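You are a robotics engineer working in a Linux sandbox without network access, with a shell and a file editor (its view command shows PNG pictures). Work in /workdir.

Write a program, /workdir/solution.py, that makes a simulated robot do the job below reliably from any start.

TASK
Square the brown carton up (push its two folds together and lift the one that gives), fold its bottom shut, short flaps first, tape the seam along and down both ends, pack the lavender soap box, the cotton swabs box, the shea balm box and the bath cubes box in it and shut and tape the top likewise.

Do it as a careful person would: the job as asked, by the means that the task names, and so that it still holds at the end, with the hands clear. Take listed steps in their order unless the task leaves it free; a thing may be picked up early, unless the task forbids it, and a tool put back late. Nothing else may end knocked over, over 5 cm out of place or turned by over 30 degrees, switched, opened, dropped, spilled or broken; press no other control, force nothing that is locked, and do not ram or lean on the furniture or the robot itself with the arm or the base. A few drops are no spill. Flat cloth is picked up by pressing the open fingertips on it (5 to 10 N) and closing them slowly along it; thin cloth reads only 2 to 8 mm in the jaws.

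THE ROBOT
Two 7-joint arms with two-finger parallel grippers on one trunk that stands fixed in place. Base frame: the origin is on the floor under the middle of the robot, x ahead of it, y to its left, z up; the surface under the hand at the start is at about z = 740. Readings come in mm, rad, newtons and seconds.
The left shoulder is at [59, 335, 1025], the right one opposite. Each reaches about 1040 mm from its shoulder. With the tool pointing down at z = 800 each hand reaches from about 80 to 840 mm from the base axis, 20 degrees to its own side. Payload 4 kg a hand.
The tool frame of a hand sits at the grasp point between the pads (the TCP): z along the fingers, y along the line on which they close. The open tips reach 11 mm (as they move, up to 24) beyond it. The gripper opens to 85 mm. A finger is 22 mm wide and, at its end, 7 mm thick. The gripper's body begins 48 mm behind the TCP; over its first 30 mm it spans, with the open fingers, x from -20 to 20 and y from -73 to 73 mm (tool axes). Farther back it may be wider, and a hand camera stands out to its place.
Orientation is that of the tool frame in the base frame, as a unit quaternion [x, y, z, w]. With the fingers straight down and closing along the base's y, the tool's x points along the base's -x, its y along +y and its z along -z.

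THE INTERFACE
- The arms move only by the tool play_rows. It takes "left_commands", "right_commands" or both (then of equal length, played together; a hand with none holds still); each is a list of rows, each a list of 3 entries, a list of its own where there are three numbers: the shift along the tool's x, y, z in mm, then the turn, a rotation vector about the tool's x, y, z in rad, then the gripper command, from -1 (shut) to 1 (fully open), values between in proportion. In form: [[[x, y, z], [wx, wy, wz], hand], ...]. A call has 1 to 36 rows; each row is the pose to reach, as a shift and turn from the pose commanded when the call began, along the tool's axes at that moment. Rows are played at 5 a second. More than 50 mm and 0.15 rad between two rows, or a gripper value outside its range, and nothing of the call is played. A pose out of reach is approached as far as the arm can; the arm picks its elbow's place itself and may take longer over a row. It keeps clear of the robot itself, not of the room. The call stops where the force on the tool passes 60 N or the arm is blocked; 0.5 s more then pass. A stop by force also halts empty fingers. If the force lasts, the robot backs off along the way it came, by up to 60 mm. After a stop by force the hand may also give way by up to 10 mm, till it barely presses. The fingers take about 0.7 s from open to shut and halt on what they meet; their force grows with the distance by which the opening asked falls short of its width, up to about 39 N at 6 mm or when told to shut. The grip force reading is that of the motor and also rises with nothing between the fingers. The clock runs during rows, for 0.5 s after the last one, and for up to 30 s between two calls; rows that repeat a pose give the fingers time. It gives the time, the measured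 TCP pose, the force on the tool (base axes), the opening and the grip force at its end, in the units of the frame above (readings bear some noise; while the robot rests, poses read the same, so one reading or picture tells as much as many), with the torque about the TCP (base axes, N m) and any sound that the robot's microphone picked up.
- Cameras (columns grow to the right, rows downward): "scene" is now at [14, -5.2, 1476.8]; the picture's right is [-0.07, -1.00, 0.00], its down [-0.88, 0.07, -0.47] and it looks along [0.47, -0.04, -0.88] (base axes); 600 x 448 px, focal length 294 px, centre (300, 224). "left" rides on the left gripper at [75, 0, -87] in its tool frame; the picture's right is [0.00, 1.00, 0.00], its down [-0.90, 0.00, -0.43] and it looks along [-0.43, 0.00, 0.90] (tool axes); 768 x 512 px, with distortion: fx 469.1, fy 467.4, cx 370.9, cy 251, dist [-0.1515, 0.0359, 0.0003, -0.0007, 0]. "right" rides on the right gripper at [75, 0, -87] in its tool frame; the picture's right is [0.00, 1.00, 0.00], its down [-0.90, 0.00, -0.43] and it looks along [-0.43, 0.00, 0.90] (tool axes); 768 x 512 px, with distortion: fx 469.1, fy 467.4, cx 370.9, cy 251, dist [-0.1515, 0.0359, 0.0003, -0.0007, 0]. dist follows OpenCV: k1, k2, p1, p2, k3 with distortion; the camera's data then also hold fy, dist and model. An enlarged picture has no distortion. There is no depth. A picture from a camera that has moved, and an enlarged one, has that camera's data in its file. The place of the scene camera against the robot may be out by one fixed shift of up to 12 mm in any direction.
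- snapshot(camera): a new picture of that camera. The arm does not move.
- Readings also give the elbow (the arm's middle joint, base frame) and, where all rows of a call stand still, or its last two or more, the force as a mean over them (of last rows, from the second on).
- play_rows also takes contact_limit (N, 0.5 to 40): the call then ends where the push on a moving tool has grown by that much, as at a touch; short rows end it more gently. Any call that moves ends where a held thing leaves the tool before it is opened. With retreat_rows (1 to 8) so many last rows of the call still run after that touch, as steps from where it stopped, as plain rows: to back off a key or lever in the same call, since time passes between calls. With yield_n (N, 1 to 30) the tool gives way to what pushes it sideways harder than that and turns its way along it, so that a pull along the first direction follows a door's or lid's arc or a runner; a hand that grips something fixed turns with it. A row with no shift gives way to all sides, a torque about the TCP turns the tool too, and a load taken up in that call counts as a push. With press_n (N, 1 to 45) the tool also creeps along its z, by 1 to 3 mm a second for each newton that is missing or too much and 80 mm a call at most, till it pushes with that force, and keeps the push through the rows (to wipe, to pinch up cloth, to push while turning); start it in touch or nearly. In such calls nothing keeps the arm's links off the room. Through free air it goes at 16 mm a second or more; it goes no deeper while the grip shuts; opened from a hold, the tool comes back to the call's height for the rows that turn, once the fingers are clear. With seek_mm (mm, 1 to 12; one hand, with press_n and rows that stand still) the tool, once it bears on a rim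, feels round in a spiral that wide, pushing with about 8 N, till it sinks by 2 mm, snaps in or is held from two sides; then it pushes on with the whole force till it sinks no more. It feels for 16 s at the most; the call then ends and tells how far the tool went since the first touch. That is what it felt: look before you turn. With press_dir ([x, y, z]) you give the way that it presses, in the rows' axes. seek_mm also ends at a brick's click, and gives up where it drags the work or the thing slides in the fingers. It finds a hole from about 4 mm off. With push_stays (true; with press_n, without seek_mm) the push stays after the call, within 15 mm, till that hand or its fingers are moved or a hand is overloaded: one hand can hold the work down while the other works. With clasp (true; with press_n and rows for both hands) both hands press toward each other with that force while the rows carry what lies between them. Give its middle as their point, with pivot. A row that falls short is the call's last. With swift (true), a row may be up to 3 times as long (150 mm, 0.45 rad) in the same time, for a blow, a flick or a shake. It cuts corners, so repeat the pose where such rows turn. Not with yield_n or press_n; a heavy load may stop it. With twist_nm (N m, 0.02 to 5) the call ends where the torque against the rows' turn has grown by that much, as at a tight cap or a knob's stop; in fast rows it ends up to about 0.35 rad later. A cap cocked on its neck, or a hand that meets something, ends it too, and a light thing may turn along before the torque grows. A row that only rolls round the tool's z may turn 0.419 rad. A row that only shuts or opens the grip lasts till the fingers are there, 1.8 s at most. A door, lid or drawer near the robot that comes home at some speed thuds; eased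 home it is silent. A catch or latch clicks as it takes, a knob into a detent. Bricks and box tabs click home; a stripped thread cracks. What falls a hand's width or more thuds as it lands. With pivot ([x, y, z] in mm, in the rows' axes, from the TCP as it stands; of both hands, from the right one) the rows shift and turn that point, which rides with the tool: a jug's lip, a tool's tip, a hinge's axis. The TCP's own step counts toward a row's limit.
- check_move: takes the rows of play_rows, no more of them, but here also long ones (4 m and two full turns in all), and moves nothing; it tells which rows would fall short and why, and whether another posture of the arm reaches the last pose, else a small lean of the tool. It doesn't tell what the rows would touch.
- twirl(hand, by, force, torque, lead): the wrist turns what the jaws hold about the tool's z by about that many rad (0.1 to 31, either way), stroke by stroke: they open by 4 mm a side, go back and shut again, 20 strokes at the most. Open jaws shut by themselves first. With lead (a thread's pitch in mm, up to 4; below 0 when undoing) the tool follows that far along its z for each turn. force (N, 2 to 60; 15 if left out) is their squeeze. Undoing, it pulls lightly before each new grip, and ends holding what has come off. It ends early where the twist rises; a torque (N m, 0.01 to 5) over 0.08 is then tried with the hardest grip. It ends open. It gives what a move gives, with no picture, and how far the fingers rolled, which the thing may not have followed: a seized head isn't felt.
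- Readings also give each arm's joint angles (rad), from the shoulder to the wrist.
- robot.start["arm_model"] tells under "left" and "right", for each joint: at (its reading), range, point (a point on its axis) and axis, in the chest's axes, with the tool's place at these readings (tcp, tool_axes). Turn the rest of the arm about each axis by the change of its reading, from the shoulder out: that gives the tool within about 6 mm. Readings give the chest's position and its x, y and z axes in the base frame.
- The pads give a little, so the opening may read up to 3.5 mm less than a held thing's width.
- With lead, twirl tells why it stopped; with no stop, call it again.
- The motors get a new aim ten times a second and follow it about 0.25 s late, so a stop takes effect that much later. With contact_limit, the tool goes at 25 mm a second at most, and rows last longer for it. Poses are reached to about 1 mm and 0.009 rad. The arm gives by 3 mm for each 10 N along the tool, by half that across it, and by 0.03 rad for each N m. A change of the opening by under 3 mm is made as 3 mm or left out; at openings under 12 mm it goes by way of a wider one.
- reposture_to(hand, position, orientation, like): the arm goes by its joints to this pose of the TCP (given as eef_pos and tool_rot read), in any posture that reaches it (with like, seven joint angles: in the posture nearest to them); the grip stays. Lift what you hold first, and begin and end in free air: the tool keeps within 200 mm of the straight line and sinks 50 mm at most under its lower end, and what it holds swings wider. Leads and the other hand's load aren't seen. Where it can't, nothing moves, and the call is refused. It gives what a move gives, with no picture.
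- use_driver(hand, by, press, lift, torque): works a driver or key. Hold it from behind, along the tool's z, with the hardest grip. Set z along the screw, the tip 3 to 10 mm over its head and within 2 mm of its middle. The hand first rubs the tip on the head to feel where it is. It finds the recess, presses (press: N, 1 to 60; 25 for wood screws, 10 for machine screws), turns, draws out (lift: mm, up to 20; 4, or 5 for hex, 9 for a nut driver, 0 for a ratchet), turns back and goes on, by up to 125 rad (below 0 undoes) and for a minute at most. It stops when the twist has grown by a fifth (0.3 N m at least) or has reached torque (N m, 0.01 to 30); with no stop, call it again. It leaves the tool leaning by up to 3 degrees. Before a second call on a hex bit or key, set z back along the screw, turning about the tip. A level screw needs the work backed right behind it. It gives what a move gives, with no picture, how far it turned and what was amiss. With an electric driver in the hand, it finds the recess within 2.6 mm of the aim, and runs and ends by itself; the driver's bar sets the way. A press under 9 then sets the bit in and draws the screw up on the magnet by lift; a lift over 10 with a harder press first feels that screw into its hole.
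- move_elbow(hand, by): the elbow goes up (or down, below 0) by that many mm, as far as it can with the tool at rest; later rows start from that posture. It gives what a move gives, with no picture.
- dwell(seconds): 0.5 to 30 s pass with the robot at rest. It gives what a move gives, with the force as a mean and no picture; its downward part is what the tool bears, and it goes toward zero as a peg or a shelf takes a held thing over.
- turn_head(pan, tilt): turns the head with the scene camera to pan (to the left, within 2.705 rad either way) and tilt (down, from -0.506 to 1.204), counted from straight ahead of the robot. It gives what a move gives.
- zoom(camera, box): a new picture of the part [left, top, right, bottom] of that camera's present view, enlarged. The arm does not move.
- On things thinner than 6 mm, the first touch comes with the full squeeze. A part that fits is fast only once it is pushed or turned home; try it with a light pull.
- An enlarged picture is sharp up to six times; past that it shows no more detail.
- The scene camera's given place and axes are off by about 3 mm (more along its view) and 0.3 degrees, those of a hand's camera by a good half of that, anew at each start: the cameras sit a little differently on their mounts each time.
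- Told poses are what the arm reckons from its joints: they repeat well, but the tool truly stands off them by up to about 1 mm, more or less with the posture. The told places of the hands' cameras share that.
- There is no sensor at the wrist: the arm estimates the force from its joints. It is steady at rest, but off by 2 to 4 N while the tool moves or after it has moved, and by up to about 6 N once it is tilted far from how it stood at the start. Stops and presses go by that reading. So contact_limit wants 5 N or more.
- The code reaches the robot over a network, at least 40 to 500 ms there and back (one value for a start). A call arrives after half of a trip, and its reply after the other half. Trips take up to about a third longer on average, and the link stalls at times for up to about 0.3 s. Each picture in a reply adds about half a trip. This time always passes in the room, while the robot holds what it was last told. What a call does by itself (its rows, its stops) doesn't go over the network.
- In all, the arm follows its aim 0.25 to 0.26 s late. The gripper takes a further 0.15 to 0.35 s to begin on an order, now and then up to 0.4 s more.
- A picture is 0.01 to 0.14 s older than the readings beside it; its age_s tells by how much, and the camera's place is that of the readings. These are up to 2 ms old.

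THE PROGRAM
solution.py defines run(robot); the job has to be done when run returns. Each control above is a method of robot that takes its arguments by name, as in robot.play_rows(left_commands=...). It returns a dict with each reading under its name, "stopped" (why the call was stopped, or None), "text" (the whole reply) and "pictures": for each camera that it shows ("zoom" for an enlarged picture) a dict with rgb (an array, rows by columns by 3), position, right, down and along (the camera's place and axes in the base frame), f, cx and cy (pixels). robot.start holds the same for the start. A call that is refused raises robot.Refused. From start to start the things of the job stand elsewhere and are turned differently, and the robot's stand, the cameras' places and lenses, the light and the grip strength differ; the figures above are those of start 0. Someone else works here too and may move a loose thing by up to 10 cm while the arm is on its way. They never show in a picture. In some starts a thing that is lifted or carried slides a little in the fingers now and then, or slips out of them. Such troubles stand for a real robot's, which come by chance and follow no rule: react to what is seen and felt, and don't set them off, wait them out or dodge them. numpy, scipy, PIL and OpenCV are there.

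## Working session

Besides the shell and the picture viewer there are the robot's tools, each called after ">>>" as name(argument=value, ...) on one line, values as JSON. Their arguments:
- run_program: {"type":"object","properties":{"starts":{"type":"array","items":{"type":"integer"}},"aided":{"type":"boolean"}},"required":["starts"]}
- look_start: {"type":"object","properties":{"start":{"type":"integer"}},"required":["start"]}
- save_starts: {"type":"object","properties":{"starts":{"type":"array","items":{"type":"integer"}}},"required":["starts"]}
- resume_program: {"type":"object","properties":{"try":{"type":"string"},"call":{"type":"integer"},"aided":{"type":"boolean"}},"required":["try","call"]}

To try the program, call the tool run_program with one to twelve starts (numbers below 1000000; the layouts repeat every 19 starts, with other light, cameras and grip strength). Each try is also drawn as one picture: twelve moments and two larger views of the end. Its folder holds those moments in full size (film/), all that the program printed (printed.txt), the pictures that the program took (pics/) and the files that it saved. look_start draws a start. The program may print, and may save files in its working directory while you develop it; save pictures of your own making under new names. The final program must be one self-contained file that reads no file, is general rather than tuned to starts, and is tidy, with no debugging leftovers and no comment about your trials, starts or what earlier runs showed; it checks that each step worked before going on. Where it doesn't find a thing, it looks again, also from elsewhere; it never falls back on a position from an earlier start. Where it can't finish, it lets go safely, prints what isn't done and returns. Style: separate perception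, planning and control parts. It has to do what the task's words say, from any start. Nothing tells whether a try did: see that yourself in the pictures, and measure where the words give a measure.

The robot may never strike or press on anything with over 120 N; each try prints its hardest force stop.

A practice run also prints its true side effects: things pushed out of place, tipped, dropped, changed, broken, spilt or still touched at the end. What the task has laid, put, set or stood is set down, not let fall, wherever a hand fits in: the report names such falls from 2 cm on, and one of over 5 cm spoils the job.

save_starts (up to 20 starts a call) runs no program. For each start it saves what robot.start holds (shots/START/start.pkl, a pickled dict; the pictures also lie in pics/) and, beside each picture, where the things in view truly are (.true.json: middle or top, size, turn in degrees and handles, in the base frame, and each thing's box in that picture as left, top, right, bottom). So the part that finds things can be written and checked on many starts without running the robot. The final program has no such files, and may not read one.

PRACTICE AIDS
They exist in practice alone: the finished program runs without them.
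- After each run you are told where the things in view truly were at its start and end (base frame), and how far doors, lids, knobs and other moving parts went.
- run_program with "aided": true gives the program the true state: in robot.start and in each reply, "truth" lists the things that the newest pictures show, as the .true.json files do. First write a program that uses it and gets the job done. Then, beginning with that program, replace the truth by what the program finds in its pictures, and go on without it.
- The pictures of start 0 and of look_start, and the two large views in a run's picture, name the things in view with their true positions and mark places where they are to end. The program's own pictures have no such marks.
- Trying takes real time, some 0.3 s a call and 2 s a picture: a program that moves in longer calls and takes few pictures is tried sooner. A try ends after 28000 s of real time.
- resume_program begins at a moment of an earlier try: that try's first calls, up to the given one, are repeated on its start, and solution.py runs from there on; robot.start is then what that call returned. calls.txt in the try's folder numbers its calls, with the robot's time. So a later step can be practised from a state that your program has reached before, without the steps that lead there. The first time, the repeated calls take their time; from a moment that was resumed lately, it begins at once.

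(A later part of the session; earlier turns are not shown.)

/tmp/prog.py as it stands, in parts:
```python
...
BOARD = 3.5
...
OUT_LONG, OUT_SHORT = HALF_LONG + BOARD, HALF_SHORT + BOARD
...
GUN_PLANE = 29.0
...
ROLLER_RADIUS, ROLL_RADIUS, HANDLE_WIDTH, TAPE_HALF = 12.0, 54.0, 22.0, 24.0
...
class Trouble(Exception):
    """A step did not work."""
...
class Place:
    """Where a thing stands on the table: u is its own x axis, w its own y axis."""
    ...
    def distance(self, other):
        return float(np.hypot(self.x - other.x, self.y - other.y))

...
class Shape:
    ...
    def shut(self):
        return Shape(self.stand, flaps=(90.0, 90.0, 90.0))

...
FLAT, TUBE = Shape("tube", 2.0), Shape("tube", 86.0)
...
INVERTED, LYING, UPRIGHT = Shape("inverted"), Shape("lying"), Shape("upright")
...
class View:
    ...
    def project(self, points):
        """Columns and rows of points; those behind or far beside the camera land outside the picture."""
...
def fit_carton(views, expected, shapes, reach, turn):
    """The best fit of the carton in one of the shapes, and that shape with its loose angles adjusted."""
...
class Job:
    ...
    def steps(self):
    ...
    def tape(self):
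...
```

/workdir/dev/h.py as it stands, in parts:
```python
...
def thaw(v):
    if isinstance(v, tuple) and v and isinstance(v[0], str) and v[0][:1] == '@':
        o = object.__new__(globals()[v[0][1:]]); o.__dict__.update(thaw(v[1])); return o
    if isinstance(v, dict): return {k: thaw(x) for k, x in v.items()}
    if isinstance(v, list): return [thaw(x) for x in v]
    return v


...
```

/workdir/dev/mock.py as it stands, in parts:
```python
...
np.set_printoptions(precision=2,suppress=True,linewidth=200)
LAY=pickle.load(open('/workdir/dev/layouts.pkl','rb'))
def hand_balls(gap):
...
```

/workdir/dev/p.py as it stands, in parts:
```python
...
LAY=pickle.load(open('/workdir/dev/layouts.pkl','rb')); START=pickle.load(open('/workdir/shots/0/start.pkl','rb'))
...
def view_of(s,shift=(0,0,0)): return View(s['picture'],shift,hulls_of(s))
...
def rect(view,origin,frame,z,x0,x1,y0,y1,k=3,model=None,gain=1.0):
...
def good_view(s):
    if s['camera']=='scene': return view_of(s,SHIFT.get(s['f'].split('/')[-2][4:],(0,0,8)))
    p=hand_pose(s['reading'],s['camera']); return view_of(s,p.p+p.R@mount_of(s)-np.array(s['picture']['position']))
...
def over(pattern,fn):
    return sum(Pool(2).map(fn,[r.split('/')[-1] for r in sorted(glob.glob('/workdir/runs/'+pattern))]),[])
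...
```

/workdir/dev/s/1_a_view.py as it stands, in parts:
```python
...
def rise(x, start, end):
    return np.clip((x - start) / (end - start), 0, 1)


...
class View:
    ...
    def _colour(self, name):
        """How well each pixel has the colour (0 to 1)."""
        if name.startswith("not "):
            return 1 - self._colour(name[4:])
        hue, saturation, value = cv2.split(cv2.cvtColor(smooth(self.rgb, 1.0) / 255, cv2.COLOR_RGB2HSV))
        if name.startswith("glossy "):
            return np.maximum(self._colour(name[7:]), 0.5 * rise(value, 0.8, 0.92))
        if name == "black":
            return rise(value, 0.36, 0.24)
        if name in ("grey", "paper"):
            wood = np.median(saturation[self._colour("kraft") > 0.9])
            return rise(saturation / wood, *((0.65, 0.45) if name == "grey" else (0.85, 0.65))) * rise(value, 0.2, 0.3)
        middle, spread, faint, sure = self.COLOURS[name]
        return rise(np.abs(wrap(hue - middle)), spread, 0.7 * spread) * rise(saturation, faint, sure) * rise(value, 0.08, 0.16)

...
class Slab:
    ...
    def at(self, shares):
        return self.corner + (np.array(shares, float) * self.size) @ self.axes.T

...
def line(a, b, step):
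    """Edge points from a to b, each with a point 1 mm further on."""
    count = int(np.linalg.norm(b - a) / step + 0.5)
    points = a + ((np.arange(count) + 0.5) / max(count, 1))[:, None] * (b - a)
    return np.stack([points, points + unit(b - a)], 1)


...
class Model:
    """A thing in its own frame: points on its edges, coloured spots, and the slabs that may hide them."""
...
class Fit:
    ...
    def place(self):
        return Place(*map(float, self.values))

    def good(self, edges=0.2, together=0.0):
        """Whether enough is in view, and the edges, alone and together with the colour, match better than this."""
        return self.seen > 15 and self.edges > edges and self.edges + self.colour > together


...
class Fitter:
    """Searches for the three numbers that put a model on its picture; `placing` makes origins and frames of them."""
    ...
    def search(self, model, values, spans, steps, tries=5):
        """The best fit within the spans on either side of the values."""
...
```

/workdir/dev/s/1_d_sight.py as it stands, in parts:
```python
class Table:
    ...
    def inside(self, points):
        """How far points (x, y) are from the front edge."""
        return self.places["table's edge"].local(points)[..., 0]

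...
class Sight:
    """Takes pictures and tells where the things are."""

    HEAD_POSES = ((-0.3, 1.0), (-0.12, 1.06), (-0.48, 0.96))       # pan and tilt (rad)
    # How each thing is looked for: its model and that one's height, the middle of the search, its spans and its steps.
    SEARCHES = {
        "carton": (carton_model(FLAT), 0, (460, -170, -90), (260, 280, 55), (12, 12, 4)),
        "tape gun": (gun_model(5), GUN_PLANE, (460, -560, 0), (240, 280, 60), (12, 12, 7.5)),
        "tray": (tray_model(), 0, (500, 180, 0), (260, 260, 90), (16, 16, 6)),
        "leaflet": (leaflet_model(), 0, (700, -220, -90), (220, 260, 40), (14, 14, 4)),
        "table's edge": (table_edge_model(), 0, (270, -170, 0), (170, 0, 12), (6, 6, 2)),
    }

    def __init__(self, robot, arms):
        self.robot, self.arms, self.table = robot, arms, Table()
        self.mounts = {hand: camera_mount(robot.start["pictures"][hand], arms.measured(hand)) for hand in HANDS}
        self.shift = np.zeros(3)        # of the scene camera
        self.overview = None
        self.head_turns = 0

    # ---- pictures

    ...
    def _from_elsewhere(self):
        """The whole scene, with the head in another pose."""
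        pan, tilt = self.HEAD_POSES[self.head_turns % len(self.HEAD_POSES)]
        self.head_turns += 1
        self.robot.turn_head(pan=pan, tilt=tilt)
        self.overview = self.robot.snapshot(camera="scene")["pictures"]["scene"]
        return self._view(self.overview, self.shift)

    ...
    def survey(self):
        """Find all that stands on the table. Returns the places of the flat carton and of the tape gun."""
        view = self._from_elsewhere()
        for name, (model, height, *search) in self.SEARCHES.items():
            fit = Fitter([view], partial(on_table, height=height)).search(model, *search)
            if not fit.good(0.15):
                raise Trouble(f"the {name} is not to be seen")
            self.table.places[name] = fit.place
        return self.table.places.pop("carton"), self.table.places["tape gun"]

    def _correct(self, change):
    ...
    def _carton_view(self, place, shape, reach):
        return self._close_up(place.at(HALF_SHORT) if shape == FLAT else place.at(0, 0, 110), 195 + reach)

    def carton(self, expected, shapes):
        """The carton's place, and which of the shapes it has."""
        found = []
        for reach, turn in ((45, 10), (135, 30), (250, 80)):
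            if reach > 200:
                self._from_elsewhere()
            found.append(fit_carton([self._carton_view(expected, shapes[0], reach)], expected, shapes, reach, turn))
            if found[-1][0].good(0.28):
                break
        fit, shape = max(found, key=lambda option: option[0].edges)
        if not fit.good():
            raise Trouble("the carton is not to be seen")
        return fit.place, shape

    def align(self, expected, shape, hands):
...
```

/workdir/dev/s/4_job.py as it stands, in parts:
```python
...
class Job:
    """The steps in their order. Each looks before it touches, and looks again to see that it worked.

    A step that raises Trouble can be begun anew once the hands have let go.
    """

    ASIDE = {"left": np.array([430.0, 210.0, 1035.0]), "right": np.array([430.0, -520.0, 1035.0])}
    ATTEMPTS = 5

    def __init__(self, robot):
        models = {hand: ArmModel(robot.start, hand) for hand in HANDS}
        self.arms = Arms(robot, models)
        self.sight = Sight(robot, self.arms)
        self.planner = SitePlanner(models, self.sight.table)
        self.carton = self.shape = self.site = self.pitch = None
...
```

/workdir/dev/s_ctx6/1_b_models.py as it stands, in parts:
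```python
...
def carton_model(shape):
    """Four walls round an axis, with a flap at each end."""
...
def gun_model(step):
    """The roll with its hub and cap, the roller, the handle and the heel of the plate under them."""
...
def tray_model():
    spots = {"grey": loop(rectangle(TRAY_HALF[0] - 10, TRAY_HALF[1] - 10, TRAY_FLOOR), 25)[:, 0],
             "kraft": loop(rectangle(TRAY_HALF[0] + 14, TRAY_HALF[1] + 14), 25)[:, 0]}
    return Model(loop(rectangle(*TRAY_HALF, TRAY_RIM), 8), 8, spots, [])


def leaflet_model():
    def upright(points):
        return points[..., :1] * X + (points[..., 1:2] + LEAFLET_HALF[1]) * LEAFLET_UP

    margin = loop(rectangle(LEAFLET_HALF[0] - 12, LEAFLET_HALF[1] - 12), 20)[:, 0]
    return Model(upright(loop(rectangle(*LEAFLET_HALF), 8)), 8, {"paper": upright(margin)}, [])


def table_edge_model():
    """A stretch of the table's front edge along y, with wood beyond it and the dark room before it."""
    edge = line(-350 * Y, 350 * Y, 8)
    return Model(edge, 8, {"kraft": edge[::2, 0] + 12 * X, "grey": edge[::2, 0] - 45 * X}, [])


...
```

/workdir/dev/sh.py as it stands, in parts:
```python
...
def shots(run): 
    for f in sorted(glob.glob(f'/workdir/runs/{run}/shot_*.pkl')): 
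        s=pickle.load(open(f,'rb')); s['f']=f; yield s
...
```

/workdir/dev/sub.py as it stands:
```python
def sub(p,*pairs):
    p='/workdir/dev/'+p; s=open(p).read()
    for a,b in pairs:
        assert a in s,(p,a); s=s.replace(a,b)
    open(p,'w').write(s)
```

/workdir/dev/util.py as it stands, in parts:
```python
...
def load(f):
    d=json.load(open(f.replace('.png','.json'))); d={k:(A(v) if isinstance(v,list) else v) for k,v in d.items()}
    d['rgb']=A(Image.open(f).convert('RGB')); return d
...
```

View /tmp/a.png

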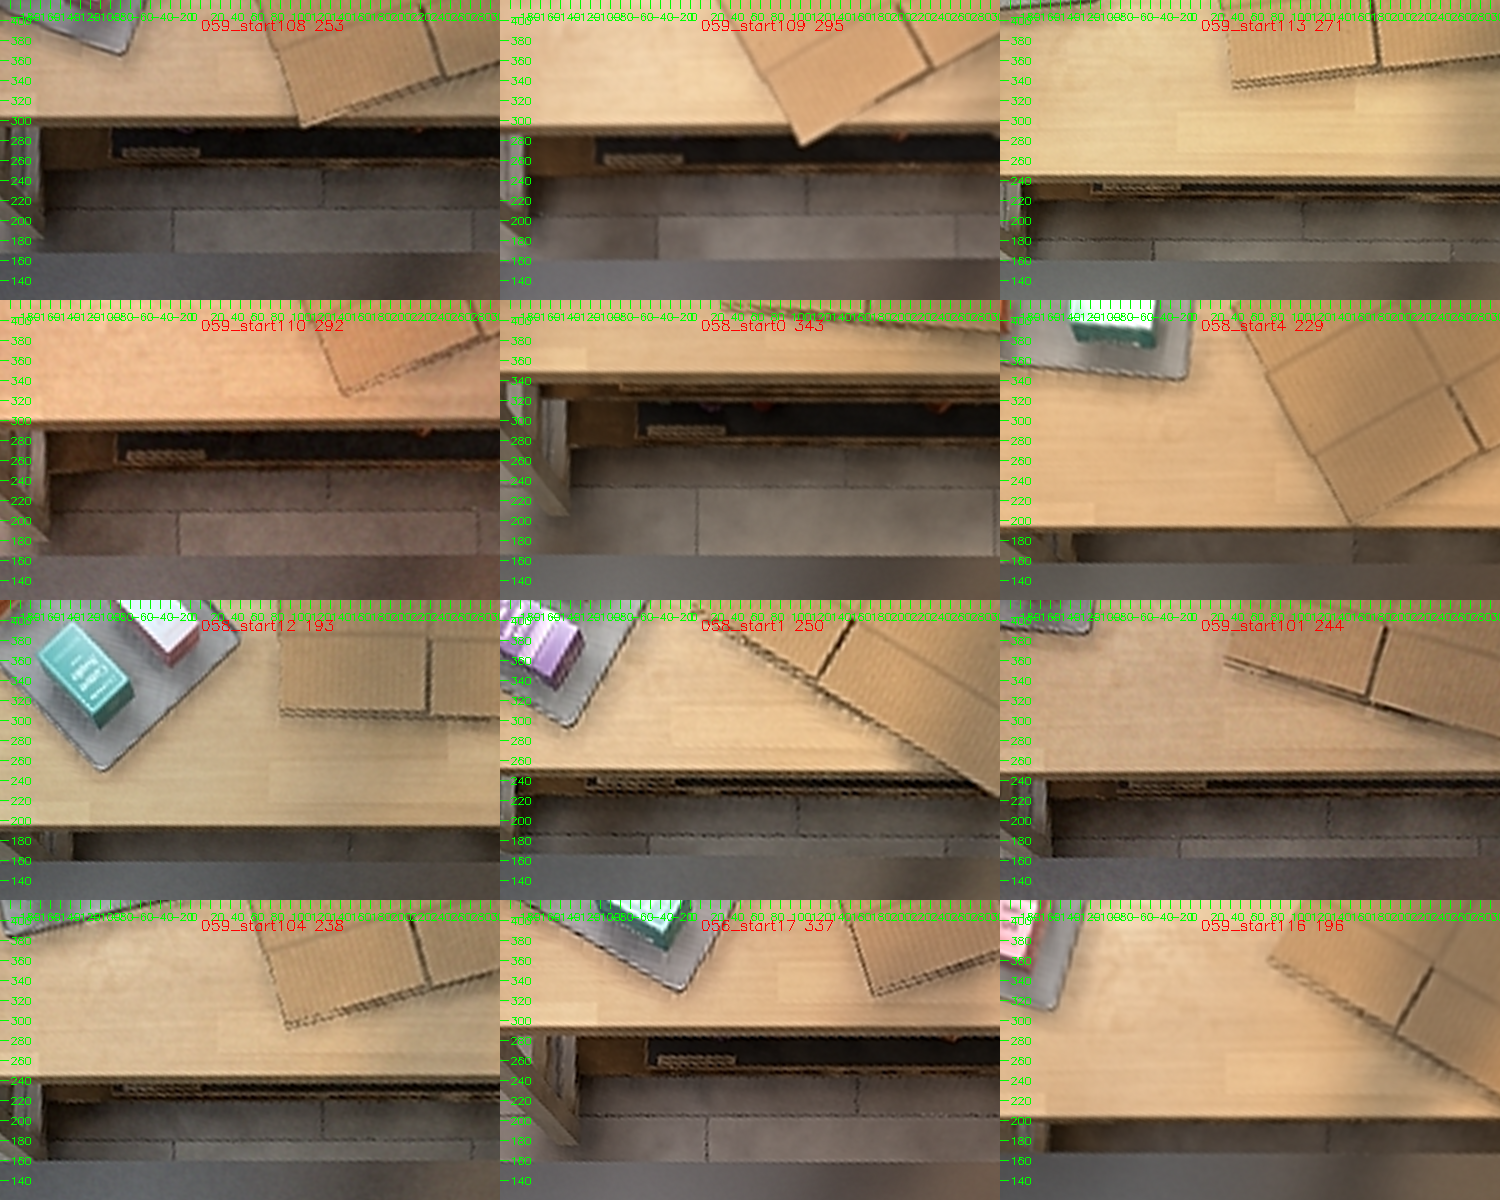

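```bash
cd /workdir/dev; cp -r s s_ctx7; cat sub.py; python3 - <<'E'
exec(open('sub.py').read())
sub('s/1_a_view.py',('''        if name == "black":
''','''        if name == "tabletop":
            return self._colour("kraft") * rise(value, 0.4, 0.55)
        if name == "black":
'''))
sub('s/1_b_models.py',('''    """A stretch of the table's front edge along y, with wood beyond it and the dark room before it."""
    edge = line(-350 * Y, 350 * Y, 8)
    return Model(edge, 8, {"kraft": edge[::2, 0] + 12 * X, "grey": edge[::2, 0] - 45 * X}, [])''',
'''    """A stretch of the table's front edge along y, with the bright top beyond it and the dark room before it."""
    edge = line(-350 * Y, 350 * Y, 8)
    return Model(edge, 8, {"tabletop": edge[:, 0] + 14 * X, "not tabletop": edge[:, 0] - 18 * X}, [])'''))
sub('s/1_d_sight.py',('''    # How each thing is looked for: its model and that one's height, the middle of the search, its spans and its steps.
    SEARCHES = {
        "carton": (carton_model(FLAT), 0, (460, -170, -90), (260, 280, 55), (12, 12, 4)),
        "tape gun": (gun_model(5), GUN_PLANE, (460, -560, 0), (240, 280, 60), (12, 12, 7.5)),
        "tray": (tray_model(), 0, (500, 180, 0), (260, 260, 90), (16, 16, 6)),
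        "leaflet": (leaflet_model(), 0, (700, -220, -90), (220, 260, 40), (14, 14, 4)),
        "table's edge": (table_edge_model(), 0, (270, -170, 0), (170, 0, 12), (6, 6, 2)),
    }
''','''    # How each thing is looked for: its model and that one's height, the middle of the search, its spans and its steps.
    # Once the table's edge is found, x counts from there.
    SEARCHES = {
        "table's edge": (table_edge_model(), 0, (270, -170, 0), (170, 0, 12), (6, 6, 2)),
        "carton": (carton_model(FLAT), 0, (240, -170, -90), (150, 280, 55), (12, 12, 4)),
        "tape gun": (gun_model(5), GUN_PLANE, (240, -560, 0), (200, 280, 60), (12, 12, 7.5)),
        "tray": (tray_model(), 0, (270, 180, 0), (210, 260, 90), (16, 16, 6)),
        "leaflet": (leaflet_model(), 0, (450, -220, -90), (200, 260, 40), (14, 14, 4)),
    }
'''),('''        view = self._from_elsewhere()
        for name, (model, height, *search) in self.SEARCHES.items():
            fit = Fitter([view], partial(on_table, height=height)).search(model, *search)
            if not fit.good(0.15):
                raise Trouble(f"the {name} is not to be seen")
            self.table.places[name] = fit.place
        return self.table.places.pop("carton"), self.table.places["tape gun"]
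''','''        view, places = self._from_elsewhere(), {}
        for name, (model, height, middle, *search) in self.SEARCHES.items():
            front = places["table's edge"].x if places else 0.0
            fit = Fitter([view], partial(on_table, height=height)).search(model, middle + front * X, *search)
            if not fit.good(0.15):
                raise Trouble(f"the {name} is not to be seen")
            places[name] = fit.place
        self.table.places = places
        return places.pop("carton"), places["tape gun"]
'''),('''            found.append(fit_carton([self._carton_view(expected, shapes[0], reach)], expected, shapes, reach, turn))
            if found[-1][0].good(0.28):
                break
        fit, shape = max(found, key=lambda option: option[0].edges)
        if not fit.good():
            raise Trouble("the carton is not to be seen")
        return fit.place, shape
''','''            fit, shape = fit_carton([self._carton_view(expected, shapes[0], reach)], expected, shapes, reach, turn)
            if fit.good() and self.table.inside(fit.place.at()) > 0:
                found.append((fit, shape))
                if fit.good(0.28):
                    break
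        if not found:
            raise Trouble("the carton is not to be seen")
        fit, shape = max(found, key=lambda option: option[0].edges)
        return fit.place, shape
'''))
E
cat > m15.py <<'E'
exec(open('/workdir/dev/p.py').read())
def one(r):
    ss=[s for s in shots(r) if s['tag'] and s['tag'][0]=='survey' and s['camera']=='scene' and s['picture']['f']<400]
    if not ss: return []
    s=ss[0]; v=view_of(s); L=LAY[int(r.split('start')[1])%19]; places={}; o=r
    T={'carton':Place(*L['carton'][0][:2],L['carton'][1]),'tape gun':Place(*L['gun']),'tray':Place(*L['tray'][0][:2],L['tray'][1]),'leaflet':Place(*L['leaf'][0][:2],-90),"table's edge":Place(L['edge'],-170,0)}
    for name,(model,height,middle,*search) in Sight.SEARCHES.items():
        front=places["table's edge"].x if places else 0.
        f=Fitter([v],partial(on_table,height=height)).search(model,middle+front*X,*search); places[name]=f.place
        o+=f' |{name[:4]} {f.place.x-front:.0f} {f.place.yaw:.0f} e{f.edges:.2f} c{f.colour:.2f} d{f.place.distance(T[name]):.0f}'
    return [o]
for x in over('05[689]_start*',one): print(x)
E
python3 m15.py
```

```text
def sub(p,*pairs):
    p='/workdir/dev/'+p; s=open(p).read()
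    for a,b in pairs:
        assert a in s,(p,a); s=s.replace(a,b)
    open(p,'w').write(s)
056_start1 |tabl 248 -0 e0.59 c0.99 d2 |cart 206 -121 e0.32 c0.49 d11 |tape 197 -27 e0.39 c0.74 d21 |tray 191 -31 e0.46 c0.92 d6 |leaf 466 -72 e0.20 c0.71 d2
056_start10 |tabl 202 -0 e0.75 c0.99 d27 |cart 203 -99 e0.34 c0.49 d2 |tape 190 -14 e0.41 c0.83 d6 |tray 228 -41 e0.43 c0.88 d6 |leaf 433 -94 e0.40 c0.20 d6
056_start12 |tabl 194 0 e0.78 c0.97 d1 |cart 234 -91 e0.34 c0.49 d9 |tape 177 -3 e0.49 c0.92 d13 |tray 213 -46 e0.42 c0.97 d12 |leaf 383 -81 e0.31 c0.94 d23
056_start16 |tabl 249 -0 e0.56 c0.96 d8 |cart 154 -92 e0.38 c0.49 d3 |tape 189 16 e0.47 c0.84 d8 |tray 180 102 e0.43 c0.93 d3 |leaf 439 -106 e0.43 c0.51 d9
056_start17 |tabl 294 0 e0.66 c0.99 d43 |cart 180 -72 e0.33 c0.49 d8 |tape 185 -15 e0.44 c0.91 d9 |tray 180 -30 e0.47 c0.97 d15 |leaf 406 -94 e0.39 c0.88 d14
056_start18 |tabl 244 0 e0.71 c0.98 d27 |cart 226 -84 e0.40 c0.49 d7 |tape 198 -6 e0.49 c0.89 d12 |tray 304 95 e0.46 c0.95 d7 |leaf 417 -86 e0.41 c0.40 d13
056_start2 |tabl 197 -0 e0.66 c0.98 d18 |cart 210 -121 e0.33 c0.49 d4 |tape 198 -20 e0.41 c0.89 d12 |tray 260 -106 e0.46 c0.91 d13 |leaf 434 -102 e0.41 c0.98 d12
056_start26 |tabl 197 0 e0.75 c0.99 d24 |cart 168 -67 e0.33 c0.49 d10 |tape 216 -15 e0.39 c0.82 d24 |tray 244 64 e0.47 c0.89 d7 |leaf 385 -84 e0.33 c0.77 d11
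056_start4 |tabl 193 -0 e0.75 c0.99 d42 |cart 161 -61 e0.30 c0.49 d9 |tape 191 7 e0.42 c0.86 d10 |tray 253 -5 e0.45 c0.94 d12 |leaf 398 -74 e0.34 c0.38 d11
056_start8 |tabl 196 0 e0.76 c0.99 d15 |cart 189 -90 e0.34 c0.49 d12 |tape 207 -0 e0.44 c0.92 d33 |tray 158 4 e0.40 c0.93 d9 |leaf 408 -90 e0.33 c0.96 d24
058_start0 |tabl 347 -0 e0.73 c0.99 d4 |cart 170 -96 e0.34 c0.49 d16 |tape 190 -2 e0.44 c0.81 d19 |tray 235 34 e0.42 c0.75 d10 |leaf 428 -91 e0.34 c0.84 d9
058_start1 |tabl 249 -0 e0.61 c0.99 d17 |cart 206 -121 e0.32 c0.49 d10 |tape 197 -27 e0.39 c0.76 d21 |tray 191 -31 e0.45 c0.92 d6 |leaf 466 -72 e0.20 c0.71 d2
058_start12 |tabl 194 0 e0.78 c0.96 d5 |cart 235 -92 e0.35 c0.49 d8 |tape 176 -3 e0.49 c0.93 d13 |tray 213 -46 e0.42 c0.97 d12 |leaf 384 -81 e0.31 c0.95 d20
058_start26 |tabl 197 0 e0.76 c0.99 d25 |cart 168 -67 e0.34 c0.49 d10 |tape 217 -15 e0.40 c0.83 d24 |tray 244 64 e0.46 c0.89 d7 |leaf 385 -84 e0.32 c0.77 d10
058_start4 |tabl 193 0 e0.75 c0.99 d43 |cart 161 -61 e0.31 c0.49 d9 |tape 192 7 e0.42 c0.86 d9 |tray 253 -5 e0.45 c0.95 d12 |leaf 399 -74 e0.34 c0.39 d10
058_start8 |tabl 196 0 e0.76 c0.99 d12 |cart 189 -90 e0.34 c0.49 d12 |tape 206 -0 e0.44 c0.93 d33 |tray 158 4 e0.39 c0.93 d9 |leaf 420 -90 e0.30 c0.97 d11
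059_start101 |tabl 249 0 e0.58 c0.98 d5 |cart 200 -106 e0.38 c0.49 d2 |tape 214 2 e0.40 c0.86 d10 |tray 276 -94 e0.47 c0.91 d11 |leaf 423 -100 e0.40 c0.96 d10
059_start104 |tabl 245 0 e0.59 c0.99 d7 |cart 188 -75 e0.30 c0.49 d16 |tape 194 -10 e0.42 c0.84 d15 |tray 286 -76 e0.42 c0.93 d15 |leaf 407 -95 e0.31 c0.97 d13
059_start105 |tabl 204 -0 e0.75 c0.99 d7 |cart 203 -99 e0.39 c0.49 d4 |tape 192 -14 e0.42 c0.88 d6 |tray 228 -41 e0.44 c0.93 d6 |leaf 436 -94 e0.38 c0.53 d4
059_start106 |tabl 252 0 e0.59 c0.99 d3 |cart 190 -82 e0.31 c0.49 d7 |tape 168 -1 e0.44 c0.91 d6 |tray 328 -84 e0.47 c0.91 d6 |leaf 351 -90 e0.37 c0.74 d8
059_start108 |tabl 304 0 e0.58 c0.98 d51 |cart 140 -72 e0.36 c0.49 d7 |tape 173 -2 e0.44 c0.85 d7 |tray 222 68 e0.45 c0.93 d5 |leaf 461 -78 e0.38 c0.78 d6
059_start109 |tabl 296 0 e0.57 c0.99 d1 |cart 138 -60 e0.33 c0.49 d7 |tape 217 12 e0.43 c0.77 d16 |tray 298 82 e0.46 c0.85 d16 |leaf 434 -99 e0.45 c0.97 d11
059_start110 |tabl 301 0 e0.60 c0.99 d10 |cart 177 -68 e0.29 c0.49 d4 |tape 205 -19 e0.40 c0.85 d16 |tray 305 16 e0.36 c0.74 d1 |leaf 418 -91 e0.38 c0.06 d5
059_start111 |tabl 252 0 e0.52 c0.98 d2 |cart 154 -92 e0.39 c0.49 d2 |tape 193 16 e0.48 c0.89 d14 |tray 180 101 e0.45 c0.98 d2 |leaf 443 -105 e0.47 c0.92 d2
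059_start112 |tabl 295 -0 e0.62 c0.99 d42 |cart 174 -73 e0.31 c0.49 d14 |tape 182 -15 e0.41 c0.81 d10 |tray 181 -31 e0.47 c0.97 d11 |leaf 405 -94 e0.34 c0.86 d17
059_start113 |tabl 244 -0 e0.70 c0.99 d27 |cart 224 -84 e0.33 c0.49 d8 |tape 194 -6 e0.46 c0.82 d15 |tray 298 95 e0.39 c0.91 d18 |leaf 419 -86 e0.34 c0.88 d11
059_start116 |tabl 202 0 e0.69 c0.99 d29 |cart 210 -121 e0.34 c0.49 d2 |tape 197 -20 e0.40 c0.80 d9 |tray 260 74 e0.49 c0.90 d8 |leaf 438 -103 e0.38 c0.76 d4
059_start117 |tabl 252 -0 e0.69 c0.99 d5 |cart 190 -90 e0.45 c0.49 d2 |tape 207 -0 e0.49 c0.86 d8 |tray 237 29 e0.40 c0.77 d4 |leaf 418 -90 e0.45 c0.70 d6
```

```bash
cd /workdir/dev; python3 - <<'E'
exec(open('sub.py').read())
sub('s/1_d_sight.py',('fit.good(0.15):','fit.good(0.1, 0.3):'))
sub('s/4_job.py',('np.array([430.0, 210.0, 1035.0])','np.array([460.0, 340.0, 1035.0])'))
import pickle
L=pickle.load(open('layouts.pkl','rb'))
for i,e in enumerate([347,249,200,252,193,345,249,197,196,245,203,252,194,304,296,301,250,295,244]): L[i]['edge']=e
pickle.dump(L,open('layouts.pkl','wb'))
print([l['tray'][0][:2].astype(int).tolist() for l in L])
E
sed -n 80,140p mock.py; (timeout 550 python3 mock.py 0 5 13 14 2>&1 | cut -c1-200 | tail -50)
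```

```text
[[592, 159], [444, 199], [465, 207], [488, 260], [456, 147], [597, 185], [533, 200], [448, 246], [363, 102], [546, 129], [430, 253], [586, 93], [419, 122], [522, 114], [607, 238], [607, 176], [431, 200], [486, 95], [555, 215]]
                elif s.c['right'].gap>30: s.hold=None
            if i%2==0 or i==n-1: s.check(w,free)
        s.log.append((w,{h:s.q[h].copy() for h in C}))
        return s.reading()
    def move_elbow(s,hand,by):
        k=s.M[hand]; q=s.q[hand]; z0=k.forward(q)[2][3][2]; w=s.where()
        for i in range(300):
            p,R,P,Ax=k.forward(q)
            if (P[3][2]-z0)*np.sign(by)>=abs(by): break
            n=np.linalg.svd(np.vstack([np.cross(Ax,p-P).T/300,Ax.T]))[2][-1]; d=k.forward(q+0.01*n)[2][3][2]-P[3][2]
            q2,ok=k.follow(q+0.02*n*np.sign(d*by),s.c[hand])
            if not ok: break
            q=q2
        s.q[hand]=q; s.elb+=1; s.check(w,None); s.flag(hand[0]+' elbow in contact',-1,0,w) if (w.split(':')[0] in ('clasp','lift_fold','fold_past_square','start_strip','finish_strip','bring_to_taping','fold_long_flap','fold_short_flaps','drag_open','slide_flat') and 'ready_elbow'==sys._getframe(2).f_code.co_name and sys._getframe(3).f_code.co_name!='prepare' and sys._getframe(5).f_code.co_name!='swing') else 0; s.log.append((w+' elbow %d'%by,{hand:q.copy()})); return s.reading()
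    def reposture_to(s,hand,position,orientation,like):
        s.flag(hand[0]+' REPOSTURE',-1+2*s.where().startswith('survey'),0,s.where()); s.q[hand]=np.array(like); s.c[hand]=Pose(np.array(position),Rotation.from_quat(orientation).as_matrix(),s.c[hand].gap); return s.reading()
class MockSight:
    def __init__(s,robot,arms): s.r=robot; s.table=robot.table
    def survey(s): L=s.r.L; return Place(*L['carton'][0][:2],L['carton'][1]),Place(*L['gun'])
    def carton(s,exp,shapes):
        sh=shapes[0]; s.r.shape={'tube':'flat' if sh.wall<10 else 'open','lying':'lying'}.get(sh.stand) or sh.stand+{0:' open',45:' folded',90:''}[sh.flaps[0]]
        if s.r.taped==sh.stand: s.r.shape=sh.stand
        return exp,sh
    def align(s,p,*a): return p
    def map_table(s,*a): pass
    def carton_moved(s,*a): return False
    def find_gun(s,exp,*a): return exp
    lying_gun=find_gun
    def held_gun(s,h): return h
    def untaped(s,*a): return None
    def goods(s,names,*a):
        T=s.r.L['T']; return {n:Box(n,Place(*T[n]['centre'][:2],T[n]['yaw']),GOODS[n],4.) for n in names if n in T}
    def box(s,b,*a): return b
    def packed_box(s,b,*a): return b
Sight=MockSight
def one(n):
    r=Mock(n); job=Job(r); r.job=job; sites=[]; r.taped=None
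    def wrapm(name,before=None,after=None):
        o=getattr(job,name)
        def f(*a,**k):
            if before: before()
            x=o(*a,**k)
            if after: after()
            return x
        setattr(job,name,f)
    def st(v): r.shape=v
    wrapm('fold_past_square',after=lambda: st('open'))
    wrapm('fold_long_flap',lambda: st(job.shape.stand),lambda: st(job.shape.stand+' folded'))
    wrapm('finish_strip',lambda: (st(job.shape.stand),setattr(r,'taped',job.shape.stand)))
    wrapm('clasp',after=lambda: st({'tube':'inverted open','inverted':'inverted','lying':'upright open'}[job.shape.stand]))
    bg=job.planner.box_grip; grips={}
    def bg2(box,others,carton):
        t0=time.time(); t,p=bg(box,others,carton); H=np.vstack([outline(-73,73,-20,20),outline(-47,47,-40,76),outline(-18,18,-52,96)])
        grips[box.name[:2]]='%d/%d/%d/c%d'%(wrap(t.place.yaw+90),t.place.local(p.p)[1],p.gap-t.size[0],carton.outside(p.p[:2]+H@t.place.frame[:2,:2].T,-113.5,113.5,-78.5,78.5).min()); return t,p
    job.planner.box_grip=bg2
    job.arms._check_loads=lambda: None; job.arms.heard=lambda s: s=='rip'; job.arms.give=lambda h: (job.carton.u*2 if h=='right' else -job.carton.u*2)
    job.press_roller=lambda end,above,lean,f: (job.arms.move(right=job.roller(end*(WALL_ROLL-8),above,lean)),end*(WALL_ROLL-8))[1]
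    err=''
    try:
        for name,step in job.steps():
            step()
0 (500 -150 -90 p40) (470 -150 -140 p40) (480 -210 -96 p40) (480 -120 -140 p40) calls 242 rows 2486 elb 7  ['-56/6/22/c25', '-56/6/22/c154', '-56/6/22/c115', '-56/6/22/c80']
5 (490 -170 -90 p40) (470 -130 -140 p40) (480 -180 -90 p40) (480 -100 -140 p40) calls 242 rows 2565 elb 6  ['73/5/22/c59', '-107/5/22/c144', '-17/6/22/c60', '-107/5/22/c132']
13 (480 -170 -90 p40) (440 -140 -140 p40) (440 -220 -96 p40) (460 -150 -140 p40) calls 242 rows 2474 elb 9  ['-22/5/22/c23', '-22/6/22/c120', '-22/6/22/c106', '-22/5/22/c39']
14 (500 -100 -90 p40) (450 -80 -140 p40) (490 -110 -90 p40) (470 -100 -140 p40) calls 242 rows 2485 elb 8  ['-8/6/22/c154', '-8/6/22/c189', '-8/6/22/c224', '-8/6/22/c99']
aside<square_up l j6 n=1 0.0534@14 L1757 lines 1757
fold_past_square<square_up l goods n=1 6.84@13 L1828 lines 1828
fold_short_flaps<fold_shut arms tip-link n=4 7.35@0 L1944 lines 1944
lift_fold<square_up l goods n=1 6.84@13 L1823 lines 1823
survey<survey l j7 n=1 0.0773@0 L1772 lines 1772
```

```bash
cd /workdir/dev; cat > m17.py <<'E'
exec(open('/workdir/dev/p.py').read())
def one(r):
    out=[]
    for s in shots(r):
        if s['tag'][0] not in('tape','untaped') or s['camera']=='scene': continue
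        carton=thaw(s['tag'][1]); shape=thaw(s['tag'][2])
        if not isinstance(shape,Shape): shape=(INVERTED if shape>150 else UPRIGHT).shut()
        rim=shape.rim
        v=good_view(s); f,sh=fit_carton([v],carton,[shape],12,4); c=f.place; end=-1 if s['camera']=='left' else 1
        corner=c.at(end*OUT_LONG,0,rim+BOARD)
        def con(start,way):
            def mean(offset,sides=(-1,1)):
                offsets=np.outer(sides,TAPE_HALF+offset+np.arange(-3,4)).reshape(-1,1,1)
                P=start+np.arange(10)[:,None]*way+offsets*c.w
                return np.log(cv2.remap(v.rgb,np.float32(v.project(P)),None,cv2.INTER_LINEAR).mean((0,1))+8)
            return np.r_[mean(-8)-mean(8),mean(8)]
        top=[con(corner-k*end*c.u,-end*c.u) for k in range(10,110,10)]
        wall=[con(corner-k*Z,-Z) for k in range(10,100,10)]
        T=rect(v,c.at(0,0,rim+BOARD),c.frame,0,-120 if end<0 else 0,0 if end<0 else 120,-50,50,k=2)
        W=rect(v,corner,np.column_stack([-Z,c.w,end*c.u]),0,0,100,-50,50,k=2)
        out.append((r,s['n'],s['camera'],np.array(top),np.array(wall),np.hstack([T,W])))
    return out
R=over('05[5689]_start*',one); pickle.dump(R,open('/tmp/tape.pkl','wb')); print(len(R))
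E
python3 m17.py; python3 - <<'E'
import pickle,numpy as np,cv2
R=pickle.load(open('/tmp/tape.pkl','rb'))
ok=lambda a:(a[:,0]-a[:,1]>0.025)|(a[:,1]>0.1)
ims=[]
f=lambda a:' '.join(f'{100*x[0]:.0f}/{100*x[1]:.0f}/{100*x[2]:.0f}' for x in a)
for r,n,c,T,W,im in R:
    if ok(T).sum()<10 or ok(W[:4]).sum()<4:
        print(r,n,c,ok(T).sum(),ok(W[:4]).sum(),'\n   T',f(T),'\n   W',f(W)); ims.append(cv2.putText(np.ascontiguousarray(im),f'{r} {n}',(5,190),0,0.5,(0,0,255),1))
while len(ims)%3: ims.append(0*ims[0])
cv2.imwrite('/tmp/a.png',np.vstack([np.hstack(ims[i:i+3]) for i in range(0,len(ims),3)])[...,::-1])
E
```

```text
100
056_start12 146 left 10 0 
   T 1/-5/-41 1/-8/-45 3/-9/-48 6/-11/-51 5/-13/-55 5/-14/-57 5/-15/-59 3/-16/-61 4/-16/-61 5/-14/-60 
   W 3/3/4 2/2/3 0/1/0 -0/-0/0 -1/-0/0 -1/-1/-2 -1/-1/-1 -0/0/0 0/0/1
056_start8 217 right 9 4 
   T 13/11/15 12/10/14 11/7/10 9/2/1 7/-2/-7 5/-6/-15 6/-8/-23 7/-9/-29 6/-10/-34 5/-12/-39 
   W 10/-0/-12 11/3/-4 12/4/-1 12/5/0 12/5/2 3/0/-2 -3/-2/-2 -2/-2/-1 -2/-1/-0
058_start0 353 right 9 4 
   T 12/8/12 8/6/12 8/4/8 8/1/1 9/-2/-9 6/-7/-20 6/-9/-27 5/-11/-34 4/-13/-40 3/-14/-47 
   W 12/-2/-22 14/1/-16 15/3/-12 16/5/-7 17/7/-3 16/6/-5 17/8/-2 21/13/5 20/10/-1
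059_start106 140 right 8 4 
   T 6/1/2 4/2/7 1/-1/4 1/-3/-2 4/-4/-9 7/-5/-18 6/-8/-27 6/-9/-32 6/-10/-37 5/-11/-41 
   W 8/-7/-27 9/-4/-21 10/-2/-17 10/-2/-16 10/-1/-15 4/-1/-6 -0/0/-0 1/1/1 1/1/0
059_start108 135 right 9 4 
   T 9/8/17 10/11/21 11/11/20 12/8/14 12/5/5 10/0/-5 9/-3/-13 8/-5/-20 7/-8/-30 5/-12/-41 
   W 11/-6/-28 12/-3/-22 13/-1/-17 13/-1/-16 13/-1/-15 8/5/-0 4/4/4 5/6/5 6/6/8
059_start109 151 right 6 4 
   T 7/7/11 7/8/13 6/7/11 5/3/4 5/1/-4 5/-2/-13 3/-5/-20 4/-6/-26 4/-9/-34 4/-13/-47 
   W 4/-8/-19 5/-7/-16 5/-5/-13 5/-5/-11 6/-4/-9 -0/-3/-5 -4/-3/-3 -3/-2/-2 -3/-3/-1
059_start109 212 right 7 4 
   T 8/5/9 9/7/12 8/6/10 8/3/3 9/1/-5 7/-3/-14 6/-6/-21 7/-7/-27 6/-9/-35 4/-13/-47 
   W 5/-8/-22 6/-6/-19 8/-4/-14 8/-3/-12 9/-2/-10 4/-0/-5 1/1/0 2/3/2 2/2/3
059_start109 432 right 7 4 
   T 8/11/19 8/11/19 7/10/18 5/6/11 2/3/1 0/-1/-9 -0/-5/-17 0/-7/-24 1/-10/-32 1/-14/-43 
   W 7/-2/-7 7/-1/-4 8/1/-1 10/3/2 9/2/2 8/2/1 9/2/-0 11/4/3 14/8/8
059_start109 492 right 9 4 
   T 14/17/24 16/18/26 13/15/21 9/8/12 8/4/0 6/-2/-9 6/-5/-17 6/-7/-25 4/-10/-33 3/-14/-44 
   W 7/-3/-10 7/-2/-7 8/-1/-4 9/2/-1 9/1/-1 9/1/-2 10/2/-1 11/4/2 16/9/7
059_start113 137 right 9 4 
   T 17/16/23 18/19/29 15/16/25 10/10/17 8/4/6 9/1/-4 9/-3/-15 8/-6/-25 6/-10/-34 4/-13/-43 
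   W 16/7/-0 17/9/4 17/9/5 16/9/4 14/8/5 -2/-3/-4 -3/-3/-4 -3/-3/-3 -2/-2/-2
059_start117 136 right 9 4 
   T 15/18/26 15/18/29 12/14/24 7/7/14 8/4/5 10/2/-5 9/-2/-15 8/-5/-23 6/-8/-31 4/-12/-42 
   W 14/8/5 15/10/12 14/10/12 14/9/12 15/10/14 4/1/2 -5/-5/-5 -4/-4/-4 -4/-3/-3
```

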